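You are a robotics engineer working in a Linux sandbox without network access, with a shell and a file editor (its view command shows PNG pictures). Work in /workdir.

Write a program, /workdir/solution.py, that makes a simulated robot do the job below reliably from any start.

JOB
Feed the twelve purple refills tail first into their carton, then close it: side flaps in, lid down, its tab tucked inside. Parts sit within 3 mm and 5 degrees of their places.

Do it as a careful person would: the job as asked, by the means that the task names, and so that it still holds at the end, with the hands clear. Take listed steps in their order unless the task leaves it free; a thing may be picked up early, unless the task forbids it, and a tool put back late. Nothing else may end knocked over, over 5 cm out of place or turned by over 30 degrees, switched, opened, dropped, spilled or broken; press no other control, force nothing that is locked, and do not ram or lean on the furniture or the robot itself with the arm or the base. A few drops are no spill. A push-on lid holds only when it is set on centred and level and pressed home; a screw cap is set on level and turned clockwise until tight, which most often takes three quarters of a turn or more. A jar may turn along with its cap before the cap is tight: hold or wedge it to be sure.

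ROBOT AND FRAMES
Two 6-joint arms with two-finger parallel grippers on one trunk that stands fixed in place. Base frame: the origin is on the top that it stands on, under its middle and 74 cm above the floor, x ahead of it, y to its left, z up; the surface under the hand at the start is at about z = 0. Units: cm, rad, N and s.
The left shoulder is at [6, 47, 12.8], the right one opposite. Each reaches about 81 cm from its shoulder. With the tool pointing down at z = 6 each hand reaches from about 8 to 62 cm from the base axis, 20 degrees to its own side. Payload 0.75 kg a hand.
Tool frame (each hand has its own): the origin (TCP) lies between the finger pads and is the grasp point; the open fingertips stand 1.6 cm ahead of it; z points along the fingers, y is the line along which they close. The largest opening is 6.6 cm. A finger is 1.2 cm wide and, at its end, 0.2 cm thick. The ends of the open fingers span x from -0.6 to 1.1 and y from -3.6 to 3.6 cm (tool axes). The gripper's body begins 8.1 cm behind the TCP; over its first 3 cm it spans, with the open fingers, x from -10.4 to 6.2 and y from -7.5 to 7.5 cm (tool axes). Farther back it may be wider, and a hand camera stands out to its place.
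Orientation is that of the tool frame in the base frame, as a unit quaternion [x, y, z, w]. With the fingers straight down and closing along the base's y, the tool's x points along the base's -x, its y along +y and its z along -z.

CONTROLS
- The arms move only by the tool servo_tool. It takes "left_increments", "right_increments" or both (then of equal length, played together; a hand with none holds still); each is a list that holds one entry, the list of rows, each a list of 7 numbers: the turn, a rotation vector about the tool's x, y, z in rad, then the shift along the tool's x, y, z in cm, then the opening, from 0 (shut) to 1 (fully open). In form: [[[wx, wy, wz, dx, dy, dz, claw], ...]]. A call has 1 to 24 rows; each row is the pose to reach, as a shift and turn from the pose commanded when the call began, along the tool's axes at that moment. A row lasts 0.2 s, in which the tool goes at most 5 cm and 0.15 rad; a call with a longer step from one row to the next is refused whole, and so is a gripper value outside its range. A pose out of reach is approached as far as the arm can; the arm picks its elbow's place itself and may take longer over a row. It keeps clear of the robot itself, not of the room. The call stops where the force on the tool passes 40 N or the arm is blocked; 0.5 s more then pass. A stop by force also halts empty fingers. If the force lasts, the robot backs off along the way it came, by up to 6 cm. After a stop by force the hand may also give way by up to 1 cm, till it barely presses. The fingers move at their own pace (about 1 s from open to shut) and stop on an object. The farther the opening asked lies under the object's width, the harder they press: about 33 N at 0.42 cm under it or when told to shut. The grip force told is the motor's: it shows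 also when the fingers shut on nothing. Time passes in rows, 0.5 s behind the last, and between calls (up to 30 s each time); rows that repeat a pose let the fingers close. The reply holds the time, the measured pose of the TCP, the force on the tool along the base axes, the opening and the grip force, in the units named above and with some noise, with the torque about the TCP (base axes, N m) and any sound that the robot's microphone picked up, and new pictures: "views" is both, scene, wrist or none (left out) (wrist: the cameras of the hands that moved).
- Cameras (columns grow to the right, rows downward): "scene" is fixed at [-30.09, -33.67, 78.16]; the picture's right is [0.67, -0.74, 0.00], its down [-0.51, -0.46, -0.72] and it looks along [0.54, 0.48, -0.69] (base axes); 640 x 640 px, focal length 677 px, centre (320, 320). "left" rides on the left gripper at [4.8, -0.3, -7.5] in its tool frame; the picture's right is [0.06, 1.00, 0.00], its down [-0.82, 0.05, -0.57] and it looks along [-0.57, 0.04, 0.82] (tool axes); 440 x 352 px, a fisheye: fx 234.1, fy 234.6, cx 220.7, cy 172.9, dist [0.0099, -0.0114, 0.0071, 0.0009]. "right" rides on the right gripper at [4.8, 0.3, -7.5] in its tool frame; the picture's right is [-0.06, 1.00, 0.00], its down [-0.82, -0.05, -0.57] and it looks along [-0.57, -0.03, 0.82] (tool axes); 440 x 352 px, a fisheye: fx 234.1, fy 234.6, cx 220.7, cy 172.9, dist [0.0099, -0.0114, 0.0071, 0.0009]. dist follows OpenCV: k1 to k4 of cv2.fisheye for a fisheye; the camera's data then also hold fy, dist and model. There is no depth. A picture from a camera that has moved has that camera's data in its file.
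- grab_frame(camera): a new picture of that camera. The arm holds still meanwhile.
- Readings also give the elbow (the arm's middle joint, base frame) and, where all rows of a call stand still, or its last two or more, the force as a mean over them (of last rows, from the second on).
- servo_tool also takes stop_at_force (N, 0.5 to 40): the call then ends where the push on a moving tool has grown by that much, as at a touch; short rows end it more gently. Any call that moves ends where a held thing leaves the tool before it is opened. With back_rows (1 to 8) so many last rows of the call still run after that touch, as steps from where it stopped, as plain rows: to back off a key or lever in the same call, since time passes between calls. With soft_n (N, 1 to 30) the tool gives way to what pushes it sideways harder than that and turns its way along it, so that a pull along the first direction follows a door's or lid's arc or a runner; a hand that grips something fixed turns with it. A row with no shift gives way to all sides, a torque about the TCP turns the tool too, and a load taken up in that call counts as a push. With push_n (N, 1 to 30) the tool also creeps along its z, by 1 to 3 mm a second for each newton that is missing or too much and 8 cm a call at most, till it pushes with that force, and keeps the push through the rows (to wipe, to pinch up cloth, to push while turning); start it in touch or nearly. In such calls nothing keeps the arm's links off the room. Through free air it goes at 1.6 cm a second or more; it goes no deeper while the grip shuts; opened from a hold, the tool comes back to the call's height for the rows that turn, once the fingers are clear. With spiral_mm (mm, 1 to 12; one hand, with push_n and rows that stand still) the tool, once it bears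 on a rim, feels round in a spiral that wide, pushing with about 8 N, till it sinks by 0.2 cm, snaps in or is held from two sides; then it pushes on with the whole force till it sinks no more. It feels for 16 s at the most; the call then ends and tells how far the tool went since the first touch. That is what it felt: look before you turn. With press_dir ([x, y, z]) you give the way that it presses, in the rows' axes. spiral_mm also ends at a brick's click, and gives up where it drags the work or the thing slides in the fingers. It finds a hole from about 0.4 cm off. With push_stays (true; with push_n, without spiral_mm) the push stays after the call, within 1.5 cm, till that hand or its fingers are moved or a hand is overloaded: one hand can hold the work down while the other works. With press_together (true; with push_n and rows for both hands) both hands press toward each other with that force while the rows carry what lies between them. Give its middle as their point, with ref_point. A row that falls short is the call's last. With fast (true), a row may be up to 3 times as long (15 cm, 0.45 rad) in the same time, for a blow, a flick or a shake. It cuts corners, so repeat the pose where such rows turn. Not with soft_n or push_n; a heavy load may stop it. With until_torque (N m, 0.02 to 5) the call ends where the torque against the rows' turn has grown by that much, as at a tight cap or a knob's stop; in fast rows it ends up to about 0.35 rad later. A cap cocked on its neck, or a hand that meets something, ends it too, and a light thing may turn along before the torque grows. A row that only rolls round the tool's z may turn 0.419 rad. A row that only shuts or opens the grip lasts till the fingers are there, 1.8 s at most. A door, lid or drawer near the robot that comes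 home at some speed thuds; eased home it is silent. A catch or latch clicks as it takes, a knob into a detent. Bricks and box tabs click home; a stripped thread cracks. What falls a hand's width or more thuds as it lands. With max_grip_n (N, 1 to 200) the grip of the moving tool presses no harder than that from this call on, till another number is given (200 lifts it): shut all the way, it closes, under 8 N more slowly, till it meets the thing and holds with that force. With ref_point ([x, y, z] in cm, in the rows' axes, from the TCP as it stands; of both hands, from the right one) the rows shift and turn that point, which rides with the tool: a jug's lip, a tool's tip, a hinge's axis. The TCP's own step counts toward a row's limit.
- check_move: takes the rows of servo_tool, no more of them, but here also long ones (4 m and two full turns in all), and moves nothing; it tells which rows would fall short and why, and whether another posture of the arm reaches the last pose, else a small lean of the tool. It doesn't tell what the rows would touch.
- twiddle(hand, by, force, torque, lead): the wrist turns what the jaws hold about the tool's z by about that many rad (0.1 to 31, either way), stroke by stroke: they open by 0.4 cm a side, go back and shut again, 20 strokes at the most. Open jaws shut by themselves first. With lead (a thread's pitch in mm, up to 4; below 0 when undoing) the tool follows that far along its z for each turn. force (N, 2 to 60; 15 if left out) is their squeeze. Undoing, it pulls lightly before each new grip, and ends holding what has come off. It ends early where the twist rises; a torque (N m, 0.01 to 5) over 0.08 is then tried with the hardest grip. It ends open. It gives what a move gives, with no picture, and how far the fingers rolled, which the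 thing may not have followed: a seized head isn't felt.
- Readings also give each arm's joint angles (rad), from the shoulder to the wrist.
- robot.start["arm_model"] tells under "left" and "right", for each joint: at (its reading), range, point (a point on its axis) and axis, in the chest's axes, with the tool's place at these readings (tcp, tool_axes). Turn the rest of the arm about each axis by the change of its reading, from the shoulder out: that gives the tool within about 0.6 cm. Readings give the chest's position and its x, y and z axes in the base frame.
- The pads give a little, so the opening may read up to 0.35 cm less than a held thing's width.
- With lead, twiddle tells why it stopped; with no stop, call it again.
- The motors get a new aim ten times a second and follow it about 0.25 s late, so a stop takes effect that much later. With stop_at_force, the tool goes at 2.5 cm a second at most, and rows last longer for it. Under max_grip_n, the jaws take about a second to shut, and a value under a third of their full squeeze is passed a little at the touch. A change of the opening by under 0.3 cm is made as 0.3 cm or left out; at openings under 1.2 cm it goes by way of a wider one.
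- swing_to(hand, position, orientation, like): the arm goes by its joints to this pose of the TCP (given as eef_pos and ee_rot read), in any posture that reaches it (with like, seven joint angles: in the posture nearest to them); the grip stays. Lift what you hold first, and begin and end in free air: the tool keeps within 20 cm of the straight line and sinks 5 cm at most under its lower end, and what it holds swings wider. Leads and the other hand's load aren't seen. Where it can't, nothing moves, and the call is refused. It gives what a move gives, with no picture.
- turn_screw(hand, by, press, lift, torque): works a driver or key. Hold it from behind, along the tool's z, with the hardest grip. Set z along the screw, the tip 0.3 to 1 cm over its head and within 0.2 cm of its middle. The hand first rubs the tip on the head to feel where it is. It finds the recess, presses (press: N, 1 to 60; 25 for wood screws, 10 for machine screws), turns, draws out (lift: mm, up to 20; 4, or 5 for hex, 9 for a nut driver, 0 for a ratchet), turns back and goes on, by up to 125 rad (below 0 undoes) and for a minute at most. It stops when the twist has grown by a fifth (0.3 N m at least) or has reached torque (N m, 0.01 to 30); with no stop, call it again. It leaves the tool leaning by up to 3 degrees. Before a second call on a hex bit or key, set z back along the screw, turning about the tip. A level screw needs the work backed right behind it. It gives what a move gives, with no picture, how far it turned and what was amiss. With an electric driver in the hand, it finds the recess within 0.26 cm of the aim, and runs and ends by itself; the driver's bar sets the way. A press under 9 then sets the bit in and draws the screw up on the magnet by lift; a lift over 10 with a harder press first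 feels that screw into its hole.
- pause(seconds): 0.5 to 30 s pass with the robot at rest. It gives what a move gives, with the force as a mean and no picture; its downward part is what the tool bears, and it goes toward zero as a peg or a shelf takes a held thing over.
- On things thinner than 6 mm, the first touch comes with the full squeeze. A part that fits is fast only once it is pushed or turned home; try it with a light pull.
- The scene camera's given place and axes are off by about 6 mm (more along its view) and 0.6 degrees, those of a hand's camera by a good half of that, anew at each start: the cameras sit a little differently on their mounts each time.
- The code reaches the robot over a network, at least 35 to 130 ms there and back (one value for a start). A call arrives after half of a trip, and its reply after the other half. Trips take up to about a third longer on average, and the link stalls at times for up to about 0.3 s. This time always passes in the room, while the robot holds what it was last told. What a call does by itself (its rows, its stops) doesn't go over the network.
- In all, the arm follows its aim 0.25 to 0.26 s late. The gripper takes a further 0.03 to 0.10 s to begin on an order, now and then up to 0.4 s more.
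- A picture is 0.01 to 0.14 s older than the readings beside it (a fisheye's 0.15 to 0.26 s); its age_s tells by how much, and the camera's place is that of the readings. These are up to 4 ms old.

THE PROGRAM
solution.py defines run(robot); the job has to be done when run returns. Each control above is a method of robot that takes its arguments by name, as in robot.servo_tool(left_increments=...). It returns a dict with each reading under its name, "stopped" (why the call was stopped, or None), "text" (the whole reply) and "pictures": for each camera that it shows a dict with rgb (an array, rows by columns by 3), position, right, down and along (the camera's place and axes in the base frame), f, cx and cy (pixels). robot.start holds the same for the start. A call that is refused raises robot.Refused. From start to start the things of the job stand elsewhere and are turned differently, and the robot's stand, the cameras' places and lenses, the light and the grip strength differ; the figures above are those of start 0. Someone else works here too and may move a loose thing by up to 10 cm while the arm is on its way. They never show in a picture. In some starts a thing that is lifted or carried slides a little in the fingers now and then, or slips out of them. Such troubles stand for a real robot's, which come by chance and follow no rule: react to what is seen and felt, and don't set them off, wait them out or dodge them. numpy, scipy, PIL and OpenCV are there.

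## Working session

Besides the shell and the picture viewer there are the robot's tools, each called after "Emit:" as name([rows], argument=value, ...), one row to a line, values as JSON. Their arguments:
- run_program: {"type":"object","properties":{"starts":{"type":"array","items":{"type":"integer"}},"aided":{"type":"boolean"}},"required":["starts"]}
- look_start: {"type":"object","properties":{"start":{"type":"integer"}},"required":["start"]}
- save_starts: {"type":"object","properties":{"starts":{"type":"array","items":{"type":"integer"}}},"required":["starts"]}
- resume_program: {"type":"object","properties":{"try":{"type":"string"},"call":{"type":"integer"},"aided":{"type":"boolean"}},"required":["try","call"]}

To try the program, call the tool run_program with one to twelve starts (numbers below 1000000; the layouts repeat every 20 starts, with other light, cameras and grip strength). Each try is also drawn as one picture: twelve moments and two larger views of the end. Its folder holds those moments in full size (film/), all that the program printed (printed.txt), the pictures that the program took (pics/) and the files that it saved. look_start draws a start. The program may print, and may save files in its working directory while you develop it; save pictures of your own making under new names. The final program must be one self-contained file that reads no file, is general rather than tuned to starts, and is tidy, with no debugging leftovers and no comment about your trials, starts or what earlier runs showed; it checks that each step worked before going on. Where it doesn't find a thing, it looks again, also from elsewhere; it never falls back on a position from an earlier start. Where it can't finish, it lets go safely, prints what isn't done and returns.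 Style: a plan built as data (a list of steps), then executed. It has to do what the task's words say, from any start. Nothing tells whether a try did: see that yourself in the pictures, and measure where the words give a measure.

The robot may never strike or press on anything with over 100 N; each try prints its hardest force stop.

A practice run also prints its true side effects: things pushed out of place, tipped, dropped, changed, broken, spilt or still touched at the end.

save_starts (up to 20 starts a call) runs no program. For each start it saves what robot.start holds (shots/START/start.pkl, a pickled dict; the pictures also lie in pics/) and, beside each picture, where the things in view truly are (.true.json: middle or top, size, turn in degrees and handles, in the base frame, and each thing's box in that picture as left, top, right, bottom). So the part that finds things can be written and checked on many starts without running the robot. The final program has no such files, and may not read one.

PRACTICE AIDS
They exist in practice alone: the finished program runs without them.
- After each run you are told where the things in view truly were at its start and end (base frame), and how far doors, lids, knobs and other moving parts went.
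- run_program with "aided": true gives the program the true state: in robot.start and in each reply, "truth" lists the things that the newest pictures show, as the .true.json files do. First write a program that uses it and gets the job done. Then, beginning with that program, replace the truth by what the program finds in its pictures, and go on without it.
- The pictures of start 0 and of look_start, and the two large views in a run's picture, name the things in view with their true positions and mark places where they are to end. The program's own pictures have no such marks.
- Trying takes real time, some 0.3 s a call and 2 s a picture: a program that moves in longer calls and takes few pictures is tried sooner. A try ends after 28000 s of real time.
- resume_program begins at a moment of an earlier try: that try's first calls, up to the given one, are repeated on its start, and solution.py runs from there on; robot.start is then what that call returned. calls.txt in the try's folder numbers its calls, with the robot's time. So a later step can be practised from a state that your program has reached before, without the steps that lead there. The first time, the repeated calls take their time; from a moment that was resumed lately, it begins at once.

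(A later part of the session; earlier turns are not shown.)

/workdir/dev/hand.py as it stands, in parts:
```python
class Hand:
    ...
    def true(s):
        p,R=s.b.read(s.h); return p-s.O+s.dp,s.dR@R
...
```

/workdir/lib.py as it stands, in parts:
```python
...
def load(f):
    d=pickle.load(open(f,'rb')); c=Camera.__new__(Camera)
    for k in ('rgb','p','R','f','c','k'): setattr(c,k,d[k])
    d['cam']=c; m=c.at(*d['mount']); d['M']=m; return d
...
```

```bash
cd /workdir && cat src/f1_ready.py src/f2_fill.py src/f3_comb.py
```

```text
# ---------------------------------------------------------------- getting ready

STEEP, FLAT = 40, 68       # degrees by which the fingers lean from straight down


def steep(arm, x, y, z):
    """A pose with y counted toward the arm's own side."""
    return np.array([x, y * arm.side, z], float), arm.tilted(STEEP)


def park(arm):
    arm.move(steep(arm, 0, 25, 29), opening=OPENING)


def find_work(cell, attempt):
    if cell.survey() is None:
        for arm in cell.arms.values():
            arm.move((np.array([30 - 6 * attempt, arm.side * (26 + 6 * attempt), 36]), arm.pose()[1]))
        raise Trouble("the board is not in view")


def take_posture(cell, attempt):
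    """Brings each hand over its own racks, in the posture in which it works."""
    for arm in cell.arms.values():
        p, R = arm.pose()
        arm.move((np.array([8, arm.side * max(22, abs(p[1])), 33]), R))
    for arm in cell.arms.values():
        view = steep(arm, 0, 20 - 3 * attempt, 30 + attempt)
        arm.swing(view)
        arm.calibrate()
        arm.locate()
        arm.settle(view, 0.3)
        arm.look()
    for arm in cell.arms.values():
        park(arm)


def learn_offsets(cell, attempt, hand):
    """Looks at the board from where the hand will let a refill go, and from where it will hold one up."""
    arm = cell.arms[hand]
    arm.move(steep(arm, 0, 10, 29), steep(arm, -1, -1, 27))
    arm.look()
    arm.move(steep(arm, -1, -1, 38.5))
    arm.look()
    park(arm)


# ---------------------------------------------------------------- the refills

GRASP = 19.3               # the height at which a refill is taken from its rack
CARRY = 22.8               # the height at which a refill's tail travels
ROW = 1.49                 # the y at which a tail is aimed, so that it bears lightly on the side wall
INWARD = 1.0               # degrees by which the head leans off that wall meanwhile
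BIAS = {"left": 0.01, "right": 0.16}       # by which a hand's camera puts the tail too far back


class Load:
    """A refill that hangs by its head in an arm's fingers: its tail and its axis in the tool frame."""

    def __init__(self, arm, slot, lean):
        self.arm, self.slot, self.lean = arm, slot, lean
        p, R = arm.pose()
        self.tail = R.T @ (np.array([*slot, SLOT_FOOT]) - p) * [1, 0, 1]
        self.up = unit(R[2] * [1, 0, 1])
        self.reach = (p + R @ TIP)[2] - SLOT_FOOT

    def where(self):
        p, R = self.arm.pose()
        return p + R @ self.tail, R @ self.up

    def pose(self, tail, leaning=False):
        R = (turn(np.radians([-self.arm.side * INWARD, self.lean, 0]) * leaning) @ axes([0, 0, 1], [0, 1, 0])
             @ axes(self.up, self.arm.tilted(STEEP)[1]).T)
        return np.asarray(tail, float) - R @ self.tail, R

    def bring(self, goal, within, tries, speed):
        for _ in range(tries):
            tail, up = self.where()
            if (abs(tail - goal) < within).all() and abs(up[:2]).max() < 0.011:
                break
            self.arm.move(self.pose(goal), speed=speed)

    def inspect(self, view):
        """Checks in a scene picture that the refill is there and hangs as it was taken."""
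        tail, up = self.where()
        angle = swing_of(view, tail + LENGTH * up, up)
        if angle is None and self.arm.width() < 0.08:
            raise Dropped("the fingers hold no refill")
        if angle is not None and abs(angle) > np.radians(3.5):
            swung = turn(self.arm.pose()[1][0] * [0, angle, 0])
            self.tail, self.up = swung @ self.tail, swung @ self.up
            raise Trouble("the refill has swung in the fingers")

    def approach(self, goal, ahead, above, inside=0.0):
        """The pose with the tail short of its goal: ahead of it, above it (both 0 to 1) and farther from the wall."""
        room = np.clip(goal[0] + 1.85, 0.1, 0.8)
        return self.pose(goal + [-room * ahead - inside, self.arm.side * (0.55 * above + inside), 4.5 * above], True)

    def stroke(self, goal, again):
        """Comes down to the goal aslant, always the same way; again, it first goes back up."""
        back = [(0, 0, 0.35), (0.2, 0.3, 0.35), (0.7, 0.7, 0.25), (1, 1, 0.1)] + [(1, 1)] * 3 if again else []
        self.arm.stroke([self.approach(goal, *at) for at in back + [(t, t) for t in (0.8, 0.6, 0.4, 0.25, 0.1, 0, 0, 0)]])

    def miss(self, goal):
        """How far the refill is from standing upright at the goal; under 1 is near enough."""
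        lean = np.degrees(turn_of(self.arm.pose()[1] @ self.pose(goal, True)[1].T))
        return abs(np.r_[(self.where()[0] - goal) / [0.08, 0.15, 0.2], lean / [0.6, 0.25, 0.6]]).max()


def pick(arm, lean):
    """Draws the outermost refill on the arm's side out of its rack."""
    slot = next((slot for slot in arm.cell.slots if slot[1] * arm.side > 0), None)
    if slot is None:
        raise Trouble("no refill is left in the racks on this side")
    x, y = slot[0], abs(slot[1])
    over, head = steep(arm, x, y + 0.7, 22.3), steep(arm, x, y + 0.7, GRASP)
    arm.move(steep(arm, x, y, 26), over, opening=2.6)
    arm.cell.survey()
    arm.look()
    arm.settle(over, 0.3, 1)
    arm.move(head, speed=1.2)
    arm.settle(head, 0.15, 2)
    arm.look()
    arm.grip(0, 5)
    arm.load = Load(arm, slot, lean)
    arm.cell.slots.remove(slot)
    p, R = arm.pose()
    arm.move((p + [0, 0, 6], R), speed=1.2)


def enter(load, x, y):
    """Carries the refill round the flap, and dips its tail into the mouth at x and y."""
    arm = load.arm
    here = load.where()[0]
    arm.move(load.pose([*here[:2], CARRY]))
    around = [(-3.8, 7 * arm.side), (-3.8, y)] if abs(here[1]) > 4 else []
    arm.move(*(load.pose([*spot, CARRY]) for spot in around + [(x, y)]))
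    arm.move(load.pose([x, y, RIM + 1.4]), speed=1)
    view = arm.cell.survey()
    arm.look()
    load.inspect(view)
    load.bring([x, y, RIM + 0.8], [0.15, 0.2, 0.6], 6, 1)
    arm.move(load.pose([x, y, RIM - 1.8]), speed=0.5)
    if load.where()[0][2] > RIM - 1.1:
        arm.move(load.pose(load.where()[0] - [0, 0, 0.8]), speed=0.5)
    if load.where()[0][2] > RIM - 1.0:
        raise Trouble("the refill's tail has caught at the mouth")


def lower(load, x, height):
    """Slides the refill down in front of the others, till it hangs upright over x with the fingertips at that height."""
    arm, mouth = load.arm, load.where()[0]
    goal = np.array([x + BIAS[arm.name], -arm.side * ROW, height - load.reach])
    p, R = top = load.approach(goal, 1, 1)
    end = p + R @ load.tail
    for z in (15, 11.5):
        arm.move(load.pose([*(end + (mouth - end) * (z - end[2]) / 12)[:2], z]), speed=1)
    arm.move(top, speed=1)
    if not arm.knows_lead():
        arm.leads, trial = [], np.array([min(x, max(x - 1.2, -1.3)), -arm.side * 0.94, goal[2] + 0.8])
        arm.move(load.approach(trial, 1, 1), speed=0.8)
        for i in range(3):
            load.stroke(trial, i > 0)
        arm.locate()
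        arm.move(load.approach(trial, 1, 1), load.approach(goal, 1, 1), speed=0.8)
    for i in range(12):
        load.stroke(goal, i > 0)
        if i == 0 or load.miss(goal) < 1 + 0.1 * i:
            arm.locate()
        if load.miss(goal) < 1 + 0.1 * i:
            break
    if load.where()[0][2] > goal[2] + 1:
        raise Trouble("the refill does not slide down")


def let_go(arm):
    arm.load = None
    arm.grip(0.4, 5)
    p, R = arm.pose()
    arm.move((p + [0, 0, 1.6], R), speed=0.4)
    arm.move(steep(arm, -0.3, 0, 24), speed=1)
    arm.move(steep(arm, -0.3, 0, 26.5), opening=5.3)
    arm.locate()
    arm.move(steep(arm, 0, 12, 27))


def feed(cell, attempt, hand, x, height, lean):
    """One refill from its rack to its place at x, in the row across from the hand."""
    arm = cell.arms[hand]
    for other in cell.arms.values():
        if other is not arm and abs(other.pose()[0][1]) < 22:
            park(other)
    dx, y = ((0, 0.7), (0, 0.4), (-0.25, 0.7), (0.2, 0.7), (-0.4, 0.5), (0.9, 0.8), (1.5, 0.8), (0, 1))[attempt]
    try:
        if arm.load is None:
            pick(arm, lean)
        enter(arm.load, np.clip(x - 0.8, -1.7, -0.3) + dx, -y * arm.side)
    except Dropped:
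        cell.slots.insert(0, arm.load.slot)
        arm.load = None
        raise
    with suppress(Dropped):        # from here on, it can only fall into the carton
        lower(arm.load, x, height)
    let_go(arm)


# ---------------------------------------------------------------- standing the refills up

HEAD = 19.5                # the height of a standing refill's top
TIPS_AT = 0.45             # a head farther than this from over its tail has tipped
# The x of the tails, the two rows taking turns. The outer ones stand too near the wall to stay tipped.
TAILS = [1.82, 1.52, 1.19, 0.87, 0.5, 0.19, -0.18, -0.49, -0.85, -1.16, -1.5, -1.8]


def seam_scores(camera, side, heads, tail):
    """How well a pale seam shows against the dark side wall, for each x that its head may have."""
    image = np.log(blurred(camera.rgb, 0.5).mean(2) + 6)
    down = np.linspace(0.2, 1.6, 10)
    x = heads[:, None] + (tail - heads[:, None]) * down / LENGTH
    ahead, seam, behind = (np.mean([sample(image, camera.project(np.stack(np.broadcast_arrays(
        x + dx, side * y, HEAD - down), -1))) for y in (2.25, 2.4)], axis=(0, 2)) for dx in (-0.16, 0, 0.16))
    return seam - (ahead + behind) / 2 + 0.6 * np.minimum(seam - np.percentile(seam, 5) - 0.3, 0)


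def row_tails(arm):
    return np.array(TAILS[arm.side < 0::2])


def find_heads(arm):
    """The x of the heads in the row across from the arm. A seam seen edge on fades, so it takes two views."""
    cameras = []
    for x in (0, -1.2):
        arm.move(steep(arm, x, 1.2, 24.5), opening=4.6)
        cameras.append(arm.look())
    x, tails = np.arange(-2.16, 2.17, 0.04), row_tails(arm)
    scores = [np.mean([seam_scores(camera, -arm.side, x, tail) for camera in cameras], 0) for tail in tails]
    gap, total, trail = x[:, None] - x, scores[0], []
    for r in range(1, len(tails)):
        unpropped = (gap > 0.65) & ((x > tails[r] + TIPS_AT) | (x[:, None] < tails[r - 1] - TIPS_AT))
        options = total[:, None] - 9 * (gap < 0.27) - 0.1 * unpropped
        trail.append(options.argmax(0))
        total = options.max(0) + scores[r]
    path = [total.argmax()]
    for best in reversed(trail):
        path.insert(0, best[path[0]])
    return x[path]


def face(arm):
    """The lowest corner of the back finger's inner face."""
    p, R = arm.pose()
    return p + R @ TIP + [arm.width() / 2, 0, 0]


def ease_fingers(arm, opening):
    """Opens or closes as slowly as the gripper can, the arm at rest."""
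    steps = int(abs(opening - arm.opening) / 0.305)
    arm.play([(*arm.aim, arm.slack)] * steps, np.linspace(arm.opening, opening, steps + 1)[1:].tolist())


def slide_finger(arm, x):
    """Brings the back finger's face to x by the opening alone."""
    ease_fingers(arm, np.clip(arm.opening + 2 * (x - face(arm)[0]), 1.3, OPENING))


def push_head(arm, start, goal):
    """Sets the back fingertip on a head and slides it to the goal; the heads beyond it go along.

    The front finger stays outside the carton.
    """
    opening, R = 5.0 + np.clip(start - goal, -2.4, 1.1), arm.tilted(32)
    high, over, low = ((np.array([start - opening / 2, -0.9 * arm.side, z]) - R @ TIP, R) for z in (22.5, 21, 19.95))
    arm.move(high, over, speed=1, opening=opening - 0.5)
    arm.settle(over, 0.2, 2)
    arm.move(low, speed=0.25)
    arm.locate()
    slide_finger(arm, start)
    for _ in range(2):
        p, R = arm.pose()
        if face(arm)[2] > HEAD + 0.05:
            arm.move((p + [start, 0, HEAD - 0.3] - face(arm) * [1, 0, 1], R), speed=0.2)
    arm.relax()
    slide_finger(arm, goal + np.clip(face(arm)[0] - start, -0.1, 0.05))
    p, R = arm.pose()
    arm.move((p + [0, 0, 0.8], R), speed=0.15)
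    arm.move((p + [0, 0, 3.5], R), speed=1)


def stand_row(arm):
    """Rights the row across from the arm, two refills at a time; True where it stood already."""
    tails, tried = row_tails(arm), []
    for _ in range(7):
        heads = find_heads(arm)
        back, forward = (np.flatnonzero(way * (heads - tails) > TIPS_AT) for way in (1, -1))
        if len(forward) and forward[0] < 5:
            way, pushed = 1, min(forward[0] + 1, 4)
        elif len(back) and back[-1] > 0:
            way, pushed = -1, max(back[-1] - 1, 1)
        else:
            return not tried
        goal = tails[pushed] + way * 0.1 * (1 + tried.count((way, pushed)))
        tried.append((way, pushed))
        push_head(arm, *((heads[pushed] - 0.03, goal + 0.03) if way < 0 else (heads[pushed] - 0.17, goal - 0.17)))
    return False


def stand_up(cell, attempt):
    """Stands the leaning refills upright, until neither hand sees one that has tipped."""
    stood = 0
    for arm in [*cell.arms.values()] * 3:
        arm.move(steep(arm, -0.5, 4, 28), opening=4.6)
        stood = stood + 1 if stand_row(arm) else 1
        arm.move(steep(arm, -0.5, 2, 28), steep(arm, 0, 13, 27))
        if stood == 2:
            return
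    print("Some refills may still lean off their places.")
```

```bash
cd /workdir && cat src/f4_close.py src/f5_plan.py src/z2.py mf.sh
```

```text
# ---------------------------------------------------------------- the closure
# The carton stands loosely, and a jolt would tip the refills. So the arms keep still
# wherever they can, and the fingers do the work by opening and closing.

HINGE = np.array([2.03, 0.1])              # of the lid: x, and height over the rim


def fingertip(arm, R, x, y, height, opening=0.0):
    """The pose that has the front finger's lowest corner at x and y, and that high over the rim."""
    across = R[:, 1] * np.sign(R[0, 1])
    return np.array([x, y * arm.side, RIM + height]) + across * opening / 2 - R @ TIP, R


def flat(arm, x, y, height, opening, twist, tilt=64):
    """Fingers that come from the side, twisted so that the back one is the higher."""
    return fingertip(arm, arm.tilted(tilt) @ turn([0, 0, np.radians(twist) * arm.side]), x, y, height, opening)


def rolled(arm, x, height, opening, roll):
    """Fingers that come from above, their ends swung forward by roll."""
    return fingertip(arm, arm.tilted(STEEP, -roll), x, 0, height, opening)


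def corner(arm, opening):
    """Where the front finger's lowest corner is at this opening: x, y and height over the rim."""
    p, R = arm.pose()
    return p + R @ TIP - R[:, 1] * np.sign(R[0, 1]) * opening / 2 - [0, 0, RIM]


def work_fingers(arm, reached, first=1.3, last=OPENING):
    """Opens or closes slowly, the arm at rest, until the front finger's corner has reached a place."""
    ease_fingers(arm, next((w for w in np.linspace(first, last, 100) if reached(corner(arm, w))), last))


def lid_under(tip):
    """The angle, in degrees, of a lid that leans against the lower finger, whose corner is at tip."""
    x, z = (tip[[0, 2]] + [[-1.4, 0.48], [-0.5, 0.08]] - HINGE).T
    return np.degrees(np.arctan2(z, -x) - np.arcsin(np.minimum(1, 0.15 / np.hypot(x, z)))).min()


def press_lid(arm, *angles):
    for angle in angles:
        work_fingers(arm, lambda tip: lid_under(tip) < angle)


def press_home(arm, firmer):
    """Opens the fingers step by step until the lower one sinks no more, then by firmer, and lifts it off."""
    heights = [corner(arm, arm.width())[2]]
    while arm.opening < OPENING - 0.3 and (len(heights) < 3 or heights[-3] - heights[-1] > 0.1):
        arm.grip(arm.opening + 0.3, 2)
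        heights.append(corner(arm, arm.width())[2])
    ease_fingers(arm, min(OPENING, arm.opening + firmer))
    ease_fingers(arm, 3)


def stand_by(arm):
    arm.move((np.array([0, 14 * arm.side, 27]), arm.tilted(FLAT)), opening=OPENING)


def view_from_above(arm):
    arm.move(steep(arm, 0, -1, 27), opening=OPENING)
    return arm.look()


def crease_tab(cell, attempt):
    """Bends the tab at its crease: the left fingers back the open lid, the right ones sweep over its edge."""
    left, right = cell.arms.values()
    for arm in (left, right):
        arm.move(steep(arm, 0, 10, 28), opening=5)
        arm.look()
    anvil = flat(left, 3.68, 1.85, 2.5, 0, 56, 68)
    left.move(flat(left, 2.5, 3.5, 5, 0, 56, 68), opening=0)
    left.locate()
    left.move(flat(left, 2.7, 1.85, 3, 0, 56, 68), anvil, speed=0.7)
    left.settle(anvil)
    right.move(rolled(right, 6, 7, 0, 35), opening=0)
    right.locate()
    right.move(rolled(right, 6.3, 3.5, 0, 35), speed=1)
    right.settle(rolled(right, 6.3, 3.5, 0, 35))
    for x, height, speed in ((4.9, 3.6, 0.3), (4.1, 3.9, 0.25), (3.6, 3.8, 0.15), (3.2, 3.6, 0.15)):
        right.move(rolled(right, x, height, 0, 35), speed=speed)
    right.move(rolled(right, 3.6, 6, 0, 35), steep(right, 1, 7, 28), speed=1)
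    left.move(flat(left, 3, 4.5, 3.4, 0, 56, 68), speed=0.7)
    left.move(steep(left, 0, 9, 28))
    stand_by(right)


def fold_flap(cell, attempt, hand, x, opening, twist):
    """Sweeps the flap on the hand's side inward with the front finger, which stays on it."""
    arm = cell.arms[hand]
    stand_by(arm)
    cell.survey()
    arm.look()
    arm.move(flat(arm, -1, 6, 2, opening, twist), opening=opening)
    arm.locate()
    outside, under, bent, down = (flat(arm, x, y, height, opening, twist)
                                  for y, height in ((5.2, 0.9), (3.6, 0.9), (2.2, 1.5), (0.9, 0.65)))
    arm.move(outside)
    arm.locate()
    arm.settle(outside)
    arm.move(under, bent, speed=0.5)
    arm.move(down, speed=0.5)
    arm.relax()
    arm.locate()
    if np.linalg.norm(arm.pose()[0] - down[0]) > 0.8:
        raise Trouble("the finger has not got onto the flap")


def slide_off(arm, rise):
    p, R = arm.pose()
    arm.move((p + [0, 1.5 * arm.side, rise], R), (p + [0, 4.5 * arm.side, 2 * rise], R), speed=0.4)


def take_lid(arm):
    """Brings the fingers over the half-shut lid, one above the other, so that opening them presses it down."""
    p, R = over = flat(arm, -0.1, 1.5, 0.2, 6.0, 67, 82)
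    arm.move((p + [0, 4 * arm.side, 1.2], R), opening=4)
    arm.locate(noise=0.6)          # little of the board shows from here, so what does must count for more
    arm.move((p + [0, 0, 1.2], R), speed=1, opening=0)
    arm.move(over, speed=0.5)
    arm.locate(noise=0.6)
    arm.settle(over, 0.2)
    arm.relax()
    arm.grip(1.3)
    arm.locate(noise=0.6)


def lower_lid(cell, attempt):
    """The left hand's back finger draws the lid over the flaps; the right hand then takes it over."""
    left, right = cell.arms.values()
    for height, opening, twist in ((0.75, 4.2, 24), (0.65, 3.0, 32)):
        left.glide(flat(left, -0.5, 0.9, height, opening, twist), opening)
    work_fingers(right, lambda tip: tip[2] < 0.36, 5.2)
    for height, opening, twist in ((0.5, 2.3, 38), (0.5, 1.65, 40)):
        left.glide(flat(left, -0.5, 0.9, height, opening, twist), opening)
    left.relax()
    slide_off(right, 0.5)
    take_lid(right)
    slide_off(left, 0.3)


def pinch_tab(arm, x, height, roll):
    """Stands the open fingers astride the lid, and closes them until the front one has pushed the tab to x."""
    above = rolled(arm, -2.8, 3.8, OPENING, roll)
    arm.move(steep(arm, -3, 7, 25))
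    arm.move((above[0] + [0, 4 * arm.side, 0.6], above[1]), opening=OPENING)
    arm.locate()
    arm.move(above)
    arm.locate()
    arm.settle(above)
    arm.move(rolled(arm, -2.8, height + 0.2, OPENING, roll), speed=0.3)
    arm.relax()
    arm.locate()
    work_fingers(arm, lambda tip: tip[0] > -2.4, OPENING, 4.6)
    excess = corner(arm, 4.8)[2] - height
    if excess > 0.12:
        p, R = arm.pose()
        arm.move((p - [0, 0, excess], R), speed=0.2)
        arm.relax()
    work_fingers(arm, lambda tip: tip[0] > x, OPENING, 4.6 if roll > 0 else 4.1)


def leave_tab(arm, roll):
    arm.grip(min(OPENING, arm.opening + 0.35), 2)
    arm.grip(OPENING, 2)
    arm.move(rolled(arm, -3.3, 3, OPENING, roll), speed=1)
    arm.move(steep(arm, 0, 4, 26))


def tuck_tab(cell, attempt):
    """The right hand holds the lid ajar, the left turns the tab under, and the right presses both home."""
    left, right = cell.arms.values()
    if attempt > 0:
        left.move(steep(left, 0, 9, 28))
        stand_by(right)
        take_lid(right)
    press_lid(right, 38, 29)
    pinch_tab(left, -2.06, 0.4, 13)
    press_lid(right, 20, 12, 6 - 4 * attempt)
    leave_tab(left, 13)
    press_home(right, 0.7 * attempt)
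    stand_by(right)
    cell.call("pause", seconds=2)
    cell.ajar = lid_angle(view_from_above(left))
    if cell.ajar > 4:
        raise Trouble("the lid does not stay down, so its tab is not home")


def clear_hands(cell, attempt):
    for arm in cell.arms.values():
        park(arm)


# ---------------------------------------------------------------- the plan

Step = namedtuple("Step", "words action arguments tries")

# The carton fills from the hinge forward, the two rows taking turns.
# Each refill, as it is let go: the x of its tail, the height of the fingertips and its lean toward the hinge.
# The first ones are let go higher, clear of the lid. A leaning one cannot fall across the mouth,
# and its tail swings a little farther back, where it nudges the earlier tails home.
REFILLS = [(1.1, 21.6, 2.0), (1.05, 21.6, 2.0), (1.08, 21.3, 1.6), (0.88, 20.8, 1.6), (0.46, 20.2, 1.7), (0.19, 20.1, 1.7),
           (-0.22, 20.1, 1.6), (-0.5, 20.1, 1.6), (-0.9, 20.1, 1.6), (-1.17, 20.1, 1.6), (-1.55, 20.4, 1.6), (-1.8, 20.4, 1.0)]

PLAN = [
    Step("find the board", find_work, (), 4),
    Step("bring the hands over the racks", take_posture, (), 3),
    Step("sight the carton with the left hand", learn_offsets, ("left",), 3),
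    Step("sight the carton with the right hand", learn_offsets, ("right",), 3),
    *(Step(f"feed refill {n + 1}", feed, (("left", "right")[n % 2], *refill), 8) for n, refill in enumerate(REFILLS)),
    Step("crease the tab", crease_tab, (), 2),
    Step("stand the refills upright", stand_up, (), 2),
    Step("fold in the right flap", fold_flap, ("right", 0.1, 5.6, 80), 3),
    Step("fold in the left flap", fold_flap, ("left", -0.5, OPENING, 20), 3),
    Step("bring the lid down", lower_lid, (), 1),
    Step("tuck in the tab", tuck_tab, (), 5),
    Step("clear the hands", clear_hands, (), 2),
]


def withdraw(arm):
    """Lifts the hand straight up, clear of the work; an empty hand first loosens its fingers."""
    p, R = arm.pose()
    if arm.load is None:
        arm.grip(min(OPENING, arm.width() + 1), max_grip_n=200)
        lifted = p + [0, 0, max(0.0, 27 - p[2])]
        arm.move((lifted, R), (lifted + [0, 5 * arm.side * (abs(p[1]) < 10), 0], R), speed=1)
    else:
        arm.move((p + [0, 0, max(0.0, CARRY - arm.load.where()[0][2])], R), speed=1)


def put_back(arm):
    """Stands the refill in hand in its rack again. The fingers open only once its tail is in the slot."""
    load = arm.load
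    here, (x, y) = load.where()[0], load.slot
    arm.move(*(load.pose([*spot, CARRY]) for spot in ((-3.8, here[1]), (-3.8, 7 * arm.side), (x, y))))
    for dx, dy in ((0, 0), (0, 0.3), (0, -0.3), (0.2, 0), (-0.2, 0), (0, 0.6), (0, -0.6)):
        arm.move(load.pose([x + dx, y + dy, RACK + 3]), speed=1.2)
        arm.locate()
        load.bring([x + dx, y + dy, RACK + 0.7], [0.1, 0.12, 0.4], 6, 0.6)
        arm.move(load.pose([x + dx, y + dy, RACK - 1.5]), speed=0.4)
        if load.where()[0][2] < RACK - 0.8:
            arm.move(load.pose([x, y, SLOT_FOOT + 0.5]), speed=0.5)
            arm.load = None
            break
    withdraw(arm)


def carry_out(cell, step):
    """Tries a step until it has worked; False where it never does."""
    for attempt in range(step.tries):
        try:
            step.action(cell, attempt, *step.arguments)
            return True
        except (Trouble, cell.robot.Refused) as trouble:
            print(f"{step.words}: {trouble}")
        for arm in reversed(cell.arms.values()):
            if arm.name in step.arguments or not step.arguments:
                with suppress(Trouble, cell.robot.Refused):
                    withdraw(arm)
    return False


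def run(robot):
    cell = Cell(robot)
    for number, step in enumerate(PLAN):
        if not carry_out(cell, step):
            for arm in cell.arms.values():
                with suppress(Trouble, robot.Refused):
                    withdraw(arm)
                    if arm.load is not None:
                        put_back(arm)
            print("Not done:", "; ".join(left.words for left in PLAN[number:]))
            return
    print("Done: twelve refills are in the carton, and it is closed.")

# ---- development hooks
import pickle,sys,zlib,base64,json
np.set_printoptions(precision=2,suppress=True,linewidth=170)
class D: n=0; truth=None; O=None; cell=None; step=''; S=None; first=0; last=99; watch=True
def log(name,*a): print(*a,file=open(name+'.txt','a'))
_call=Cell.call
def call(self,control,**a):
    r=_call(self,control,**a); D.n+=1; D.cell=self
    if D.O is None and self.robot.start.get('truth'):
        for t in self.robot.start['truth']:
            if t['name'].endswith('lid'): D.O=np.array([18.8,t['pivot'][1],0])
    if r.get('truth') and control=='grab_frame': D.truth=r['truth']
    if r.get('stopped'): print(f'[{D.n}] STOP',D.step,r['stopped'][:70])
    return r
Cell.call=call
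def keep(arm,cam,tag):
    pickle.dump(dict(rgb=cam.rgb,p=cam.p,R=cam.R,f=cam.f,c=cam.c,k=cam.k,arm=arm.name,pose=arm.pose(),truth=D.truth,O=D.O),open(f'{D.n:04d}_{arm.name[0]}_{tag}.pkl','wb'))
def dump(tag):
    if D.truth: log('truth',json.dumps(dict(tag=tag,n=D.n,O=D.O.tolist(),truth=D.truth)))
def rods():
    if not D.truth: return []
    T=[(*(np.array(t['centre'])-D.O),t['tilt'],(t['yaw']+90)%180-90) for t in D.truth if t['name']=='purple ink refill']
    return sorted([r for r in T if abs(r[1])<4 and r[2]<20],key=lambda r:-r[0])
def pivot():
    for t in D.truth or []:
        if t['name'].endswith('lid'): return 'c%+.0f%+.0f'%tuple(10*(np.array(t['pivot'])-D.O-[2.1,0,0])[:2])
    return 'c?'
def leans():
    S=rods()
    return pivot()+' '+' '.join('%d'%round(10*r[0]) for r in S)+' L'+''.join('%d'%min(9,abs(90-r[3])) for r in S)+' y'+''.join('%d'%max(0,round(abs(r[1])*10-10)) for r in S)
def angles():
    d={t['name'][18:]:t for t in D.truth or [] if 'now' in t}
    return ' '.join('%s%.0f'%(k[:3],v['now']) for k,v in sorted(d.items()))
def tips(a):
    p,R=a.pose(); c=R[:,1]*np.sign(R[0,1]); w=a.width()
    return 'F%s w%.2f'%((p+R@TIP-c*w/2)-[0,0,RIM],w)
def watch(arm,tag):
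    if D.watch and D.truth:
        arm.cell.picture('scene'); dump(tag)
        log('ob',D.n,arm.name[0],tag,tips(arm),angles(),pivot(),'L'+''.join('%d'%min(9,abs(90-r[3])) for r in rods()))
def after(name,tag=None,who=None):
    f=globals()[name]
    def g(*a,**k):
        r=f(*a,**k); watch(a[0] if isinstance(a[0],Arm) else a[0].arms[who or a[2]],tag or name); return r
    globals()[name]=g
_locate=Arm.locate
def locate(self,**k):
    p0,R0=self.pose(); cam=_locate(self,**k); p,R=self.pose(); by=sys._getframe(1).f_code.co_name
    log('locate',f'[{D.n}] {self.name[0]} {D.step}','LOST' if cam is None else '',p,'jump',p-p0,np.degrees(turn_of(R@R0.T)).round(1))
    if by=='let_go': dump(D.step); log('fill',D.n,D.step[12:],leans()); keep(self,cam or self.camera(),'fill')
    if by=='lower' and self.load and D.truth:
        tail,up=self.load.where(); mid=tail+9*up; c=min(rods(),key=lambda t:np.linalg.norm(t[:3]-mid))
        log('held',D.n,D.step,self.name[0],'low',np.array(c[:3])-mid,c[3],'strokes',len(self.leads))
    if by=='look' and sys._getframe(2).f_code.co_name in('find_heads','crease_tab') and cam: keep(self,cam,sys._getframe(2).f_code.co_name[-3:])
    return cam
Arm.locate=locate
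_above=view_from_above
def view_from_above(arm):
    cam=_above(arm); keep(arm,cam,'top'); log('ob',D.n,'TOP %.1f'%lid_angle(cam),flap_shows(cam,1),flap_shows(cam,-1),angles(),pivot()); return cam
_fh=find_heads
def true_heads(side):
    R=[(t['centre'][0]-D.O[0],-9*abs(np.cos(np.radians(t['tilt'])))*np.cos(np.radians(t['yaw']))) for t in D.truth or [] if t['name']=='purple ink refill' and 0<(t['centre'][1]-D.O[1])*side<4]
    return np.array([a+b for a,b in sorted(R,reverse=True)])
def find_heads(arm):
    h=_fh(arm); dump('heads'); log('ob',D.n,arm.name[0],'HEADS',h.round(1),'true',true_heads(-arm.side).round(1),leans()); return h
_ph=push_head
def push_head(arm,a,b):
    log('ob',D.n,arm.name[0],'  push %.2f -> %.2f'%(a,b)); _ph(arm,a,b)
_inspect=Load.inspect
def inspect(self,view):
    if D.truth:
        tail,up=self.where(); mid=tail+9*up
        c,tilt=min([(np.array(t['centre'])-D.O,t['tilt']) for t in D.truth if t['name']=='purple ink refill'],key=lambda t:np.linalg.norm(t[0]-mid))
        log('held',D.n,D.step,self.arm.name[0],'mouth',c-mid,tilt,'w %.2f'%self.arm.width())
    return _inspect(self,view)
Load.inspect=inspect
def state_of(cell,number):
    cam=lambda c:{k:v for k,v in c.__dict__.items() if k!='rgb'}
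    d=dict(cell=dict({k:v for k,v in cell.__dict__.items() if k not in('robot','state','arms')},view=cam(cell.view)),O=D.O,n=D.n,number=number,arms={h:dict({k:v for k,v in a.__dict__.items() if k not in('cell','mount','offsets','given','brightest')},
        mount=cam(a.mount),offsets=(a.offsets.seen,a.offsets.firmness,a.offsets.pull)) for h,a in cell.arms.items()})
    print('STATE',D.n,repr(base64.b85encode(zlib.compress(pickle.dumps(d)))),file=open(f'state_{number}_{D.n}.txt','w'))
def restore(robot,S):
    S=pickle.loads(zlib.decompress(base64.b85decode(S)))
    def cam(d): m=Camera.__new__(Camera); m.__dict__.update(d); m.rgb=np.zeros((352,440,3),np.uint8); return m
    cell=Cell.__new__(Cell); cell.robot=robot; cell.state=dict(robot.start); cell.__dict__.update(S['cell']); cell.view=cam(cell.view); cell.arms={}
    if 'left_eef_pos' not in robot.start: cell.state.update(robot.pause(seconds=.5))
    D.n=S['n']; D.O=S['O']; D.first=S['number']
    for h,s in S['arms'].items():
        a=Arm.__new__(Arm); a.cell=cell; s=dict(s); a.mount=cam(s.pop('mount')); a.offsets=o=Offsets(); o.seen,o.firmness,o.pull=s.pop('offsets'); a.__dict__.update(s); cell.arms[h]=a
        firm=block_diag(*o.firmness); inv=np.linalg.inv(np.eye(len(firm))+firm@o.kernel(o.seen,o.seen)); o.weights,o.gain=inv@np.concatenate(o.pull),inv@firm
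    return cell
_carry=carry_out
def carry_out(cell,step):
    number=PLAN.index(step)+D.first; D.step=step.words
    if number in (4,16,17,18) and cell.view is not None: state_of(cell,number)
    ok=_carry(cell,step)
    if 16<=number<21: watch(cell.arms[step.arguments[0] if step.arguments else 'right'],'== '+step.words)
    return ok
after('work_fingers','fingers'); after('slide_off'); after('press_home')
_run=run
def run(robot):
    global Cell
    if D.S:
        cell=restore(robot,D.S); Cell=lambda robot:cell; del PLAN[:D.first]
    del PLAN[D.last-D.first:]
    _run(robot); print(angles())
_grip=Arm.grip
def grip(self,*a,**k):
    _grip(self,*a,**k)
    if sys._getframe(1).f_code.co_name=='push_head': pass
Arm.grip=grip
_slide=slide_finger
def slide_finger(arm,x):
    a=face(arm); _slide(arm,x)
    if a[2]<19.7 and D.truth:
        arm.camera(); log('ob',D.n,'    slid',a,face(arm),true_heads(-arm.side).round(1),pivot())

_kl=Arm.knows_lead
def knows_lead(self):
    k=_kl(self); log('lead',D.n,D.step,self.name[0],k,self.lead()*[1,1,1,57,57,57],(self.leads or [np.zeros(6)])[-1]*[1,1,1,57,57,57],self.joints()); return k
Arm.knows_lead=knows_lead

after('leave_tab')
_glide=Arm.glide
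def glide(self,*a,**k):
    _glide(self,*a,**k); watch(self,'glide')
Arm.glide=glide
def stand_up2(cell,attempt):
    stand_up(cell,attempt)
    if D.force and int(cell.robot.start['left_eef_pos'][0]*100)%2:
        arm=cell.arms['left']; arm.move(steep(arm,-0.5,4,28),opening=4.6); h=find_heads(arm); log('ob','FORCED'); print('forced')
        push_head(arm,h[3]-0.2 if h[3]-h[4]<.5 else h[4]+0.2,-1.6); arm.move(steep(arm,-0.5,2,28),steep(arm,0,13,27))
D.force=False
PLAN[17]=PLAN[17]._replace(action=stand_up2)

_crease=crease_tab
def crease2(cell,attempt):
    _crease(cell,attempt); a=cell.arms['right']; v=cell.survey(); keep(a,v,'tabscene'); keep(a,a.look(),'tab'); a=cell.arms['left']; keep(a,a.look(),'tab')
PLAN[16]=PLAN[16]._replace(action=crease2)
_look=Arm.look
def look(self):
    c=_look(self)
    if sys._getframe(1).f_code.co_name=='crease_tab': keep(self,c,'tab')
    return c
#!/bin/sh
cd /workdir; ./mk.sh a_geo.py b_board.py c2_arm.py f1_ready.py f2_fill.py f3_comb.py f4_close.py f5_plan.py "$@"; python3 -m pyflakes solution.py 2>/dev/null; python3 -c "import solution"
```

```bash
cd /workdir && ls shots | head -3; python3 - <<'E'
import json,glob
f=sorted(glob.glob('shots/*/*scene*.true.json')+glob.glob('shots/*/*/*scene*.true.json'))[:1]
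print(f)
d=json.load(open(f[0]))
d=d if isinstance(d,list) else d.get('things',d)
seen=set()
for t in d:
    if t['name'] in seen: continue
    seen.add(t['name']); print(t)
E
cat runs/150_start1384/fill.txt; cat runs/150_start6085/fill.txt;  cat runs/150_start6042/fill.txt
```

```text
0
1
10
['shots/0/pics/000_scene.true.json']
{'name': 'purple ink refill', 'centre': [14.8, 14.0, 10.3], 'size': [18.0, 2.7, 0.4], 'yaw': 180.0, 'tilt': 90, 'foot_top_z': [1.3, 19.3], 'box': [277, 294, 295, 374]}
{'name': 'purple ink carton tuck tab', 'centre': [23.4, 0.5, 24.1], 'handles': [[23.6, 0.5, 24.6]], 'moves': 'turns', 'axis': [0.0, -1.0, 0.0], 'pivot': [23.2, 0.5, 23.5], 'now': 12.0, 'shut_open': [100.0, 0.0], 'box': [393, 271, 430, 298]}
{'name': 'purple ink carton lid', 'centre': [22.0, 0.5, 21.7], 'handles': [[23.1, 0.5, 23.3]], 'moves': 'turns', 'axis': [0.0, 1.0, 0.0], 'pivot': [20.9, 0.5, 20.1], 'now': 122.0, 'shut_open': [0.0, 150.0], 'box': [379, 279, 428, 330]}
{'name': 'purple ink carton right flap', 'centre': [19.0, -2.7, 21.0], 'handles': [[18.8, -3.1, 21.7]], 'moves': 'turns', 'axis': [1.0, 0.0, 0.0], 'pivot': [18.8, -2.2, 20.1], 'now': 118.0, 'shut_open': [0.0, 140.0]}
{'name': 'purple ink carton left flap', 'centre': [19.0, 3.6, 21.1], 'handles': [[18.8, 3.9, 21.7]], 'moves': 'turns', 'axis': [-1.0, 0.0, 0.0], 'pivot': [18.8, 3.2, 20.1], 'now': 112.0, 'shut_open': [0.0, 140.0], 'box': [358, 296, 380, 325]}
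61 1 c-0-1 14 L0 y3
97 2 c-0+1 18 16 L33 y20
130 3 c-0-1 19 17 13 L111 y303
157 4 c-0+1 19 17 14 12 L1112 y2223
188 5 c-0-1 18 15 12 9 5 L00000 y30313
219 6 c-0+1 20 17 14 12 9 6 L111223 y222313
246 7 c-0-1 20 17 14 12 9 7 3 L1112223 y3031313
274 8 c-0+1 20 17 14 12 9 7 3 0 L11122233 y21232323
302 9 c-0-1 20 17 14 12 9 7 3 0 -3 L112223334 y303131323
335 10 c-0+0 19 17 14 12 9 7 3 0 -3 -5 L1122233344 y3122222323
367 11 c-1+0 19 16 14 11 9 6 3 -1 -3 -6 -8 L11222233344 y30313132322
399 12 c-1+0 19 17 13 11 8 6 2 0 -3 -6 -8 -12 L111222233334 y212323232323
68 1 c-0-1 13 L0 y2
103 2 c-0+1 18 16 L33 y11
131 3 c-0-1 19 16 13 L222 y203
159 4 c-0+1 18 15 11 -7 L0009 y1123
188 5 c-0-1 18 15 12 4 -11 L00006 y20332
216 6 c-0+1 20 17 14 9 7 -12 L112336 y112133
242 7 c-0-1 20 17 14 9 8 -2 -16 L1123304 y2033232
271 8 c-0+1 20 17 14 9 8 4 2 -17 L11223342 y11213133
299 9 c-0+0 8 4 2 -4 -6 -9 -11 -15 -19 L776554430 y103223232
62 1 c-0-1 17 L3 y3
95 2 c-0+1 17 16 L33 y23
124 3 c-0-1 0 -3 -6 L999 y313
150 4 c-0+1 12 -4 -7 -9 L0998 y3232
181 5 c-0-1 14 10 -10 -13 -15 L13554 y23323
209 6 c-0+1 17 13 10 -10 -13 -15 L355554 y422242
236 7 c-0-1 18 13 11 8 -15 -17 -20 L3556110 y2313323
279 8 c-0+1 13 11 7 4 -1 -17 -21 L5567900 y2212142
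312 9 c-0+0 15 12 9 7 4 2 -1 -21 L45566660 y23232302
350 10 c-0+1 16 14 11 9 6 4 1 -5 -6 L334445555 y232323112
378 11 c-0+0 16 13 11 8 6 3 1 -5 -6 -10 L3344455555 y3332322300
411 12 c-1+1 16 14 11 9 6 3 1 -5 -5 -10 -12 L33344444445 y23232312213
```

```bash
cd /workdir && cat an3.py; ls runs | sed 's/_start.*//' | uniq -c | awk '{printf "%s:%s ",$2,$1}'; echo; ls runs/150_start1384 | head -40; ls runs/118_start5002 | head
```

```text
import json,sys,glob,numpy as np
np.set_printoptions(precision=2,suppress=True,linewidth=190)
P=np.array([1.63,.98,.33,-.33,-.98,-1.63])
def rods(e):
    O=np.array(e['O'])
    return [(*(np.array(t['centre'])-O)[:2],90-t['tilt'],t['centre'][0]-O[0]+9*abs(np.cos(np.radians(t['tilt'])))*np.cos(np.radians(t['yaw']))) for t in e['truth'] if t['name']=='purple ink refill' and abs(t['centre'][1]-O[1])<4]
def show(e,col=0):
    R=rods(e); out=''; dev=[]
    for s in (-1,1):
        S=np.array(sorted([r for r in R if r[1]*s>0],key=lambda r:-r[col]))
        out+=' ['+' '.join('%d'%round(10*r[col]) for r in S)+']'
        if len(S)==6: dev+=list(np.hypot(S[:,col]-P,abs(S[:,1])-1.3))
    return out+(' worst %.2f bad %d'%(max(dev),sum(d>0.3 for d in dev)) if len(dev)==12 and col==0 else '')
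for d in sorted(sum([glob.glob(f'runs/{a}_start*') for a in sys.argv[1:]],[])):
    try: L=[json.loads(l) for l in open(d+'/truth.txt')]
    except: continue
    pr=[l[:48] for l in open(d+'/printed.txt').read().splitlines()]
    print(d[5:],'|'.join(f'{pr.count(l)}x {l}' if pr.count(l)>1 else l for l in dict.fromkeys(pr) if not l.startswith('Done')))
    for e in L:
        if e['tag']=='feed refill 12': print('   tails',show(e,3))
        if e['tag'].startswith('== stand'): print('   comb ',show(e),'pushes',open(d+'/ob.txt').read().count('  push '))
    k=[i for i,e in enumerate(L) if e['tag'].startswith('== stand')]
    if k:
        full=[e for e in L[k[0]:] if len(rods(e))==12]
        if full: print('   last12',full[-1]['tag'][:14],show(full[-1]))
        seq=[''.join('%d'%min(9,abs(r[2])) for r in sorted(rods(e),reverse=True)) for e in L[k[0]:]]
        seq=[q for q in seq if q]; print('   leans',' '.join(q for i,q in enumerate(seq) if i==0 or i==len(seq)-1 or sum(map(int,q))-sum(map(int,seq[i-1]))>3))
002:1 003:1 004:1 005:1 006:1 007:1 008:1 009:3 010:1 011:1 012:1 013:1 014:3 015:2 016:1 017:1 018:2 019:2 020:1 021:2 022:3 023:1 024:1 025:1 026:1 027:1 028:1 029:1 030:1 031:2 032:3 033:1 034:1 035:1 036:1 037:1 038:1 039:6 040:3 041:8 042:1 043:6 044:1 045:12 046:1 047:1 048:4 049:2 050:1 051:1 052:3 053:2 054:2 055:1 056:1 057:3 058:3 059:3 060:1 061:1 062:1 063:1 064:1 065:1 066:1 067:2 068:1 069:1 070:1 071:1 072:3 073:1 074:1 075:3 076:1 077:1 078:1 079:2 080:2 081:2 082:1 083:2 084:1 085:1 086:1 087:2 088:2 089:2 090:2 091:2 092:2 093:2 094:1 095:1 096:2 097:2 098:2 099:1 100:1 101:1 102:1 103:1 104:1 105:1 106:2 107:1 108:1 109:1 110:1 111:1 112:3 113:2 114:2 115:2 116:2 117:2 118:10 119:2 120:1 121:1 122:1 123:1 124:1 125:1 126:1 127:1 128:1 129:1 130:1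 131:1 132:1 133:1 134:1 135:1 136:1 137:1 138:1 139:1 140:1 141:1 142:1 143:1 144:10 145:6 146:6 147:8 148:10 149:10 150:10 
0061_l_fill.pkl
0097_r_fill.pkl
0130_l_fill.pkl
0157_r_fill.pkl
0188_l_fill.pkl
0219_r_fill.pkl
0246_l_fill.pkl
0274_r_fill.pkl
0302_l_fill.pkl
0335_r_fill.pkl
0367_l_fill.pkl
0399_r_fill.pkl
0402_l_tab.pkl
0404_r_tab.pkl
0420_r_tabscene.pkl
0421_r_tab.pkl
0422_l_tab.pkl
0426_l_ads.pkl
0428_l_ads.pkl
0440_l_ads.pkl
0442_l_ads.pkl
0454_l_ads.pkl
0456_l_ads.pkl
0460_r_ads.pkl
0462_r_ads.pkl
0473_r_ads.pkl
0475_r_ads.pkl
0479_l_ads.pkl
0481_l_ads.pkl
0574_l_top.pkl
calls.txt
fill.txt
film
film.png
held.txt
lead.txt
locate.txt
ob.txt
pics
printed.txt
calls.txt
film
film.png
pics
printed.txt
solution.py
```

```bash
cd /workdir && python3 - <<'E'
import pickle,glob,cv2,numpy as np
fs=sorted(glob.glob('runs/150_start1384/*_fill.pkl'))
ims=[]
for f in (fs[3],fs[11]):
    d=pickle.load(open(f,'rb')); ims.append(cv2.resize(d['rgb'],None,fx=1.5,fy=1.5,interpolation=cv2.INTER_CUBIC))
fs=sorted(glob.glob('runs/150_start1384/*_ads.pkl'))
for f in fs[:2]:
    d=pickle.load(open(f,'rb')); ims.append(cv2.resize(d['rgb'],None,fx=1.5,fy=1.5,interpolation=cv2.INTER_CUBIC))
cv2.imwrite('v.png',np.vstack([np.hstack(ims[:2]),np.hstack(ims[2:4])])[...,::-1])
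E
```

```text
(no output)
```

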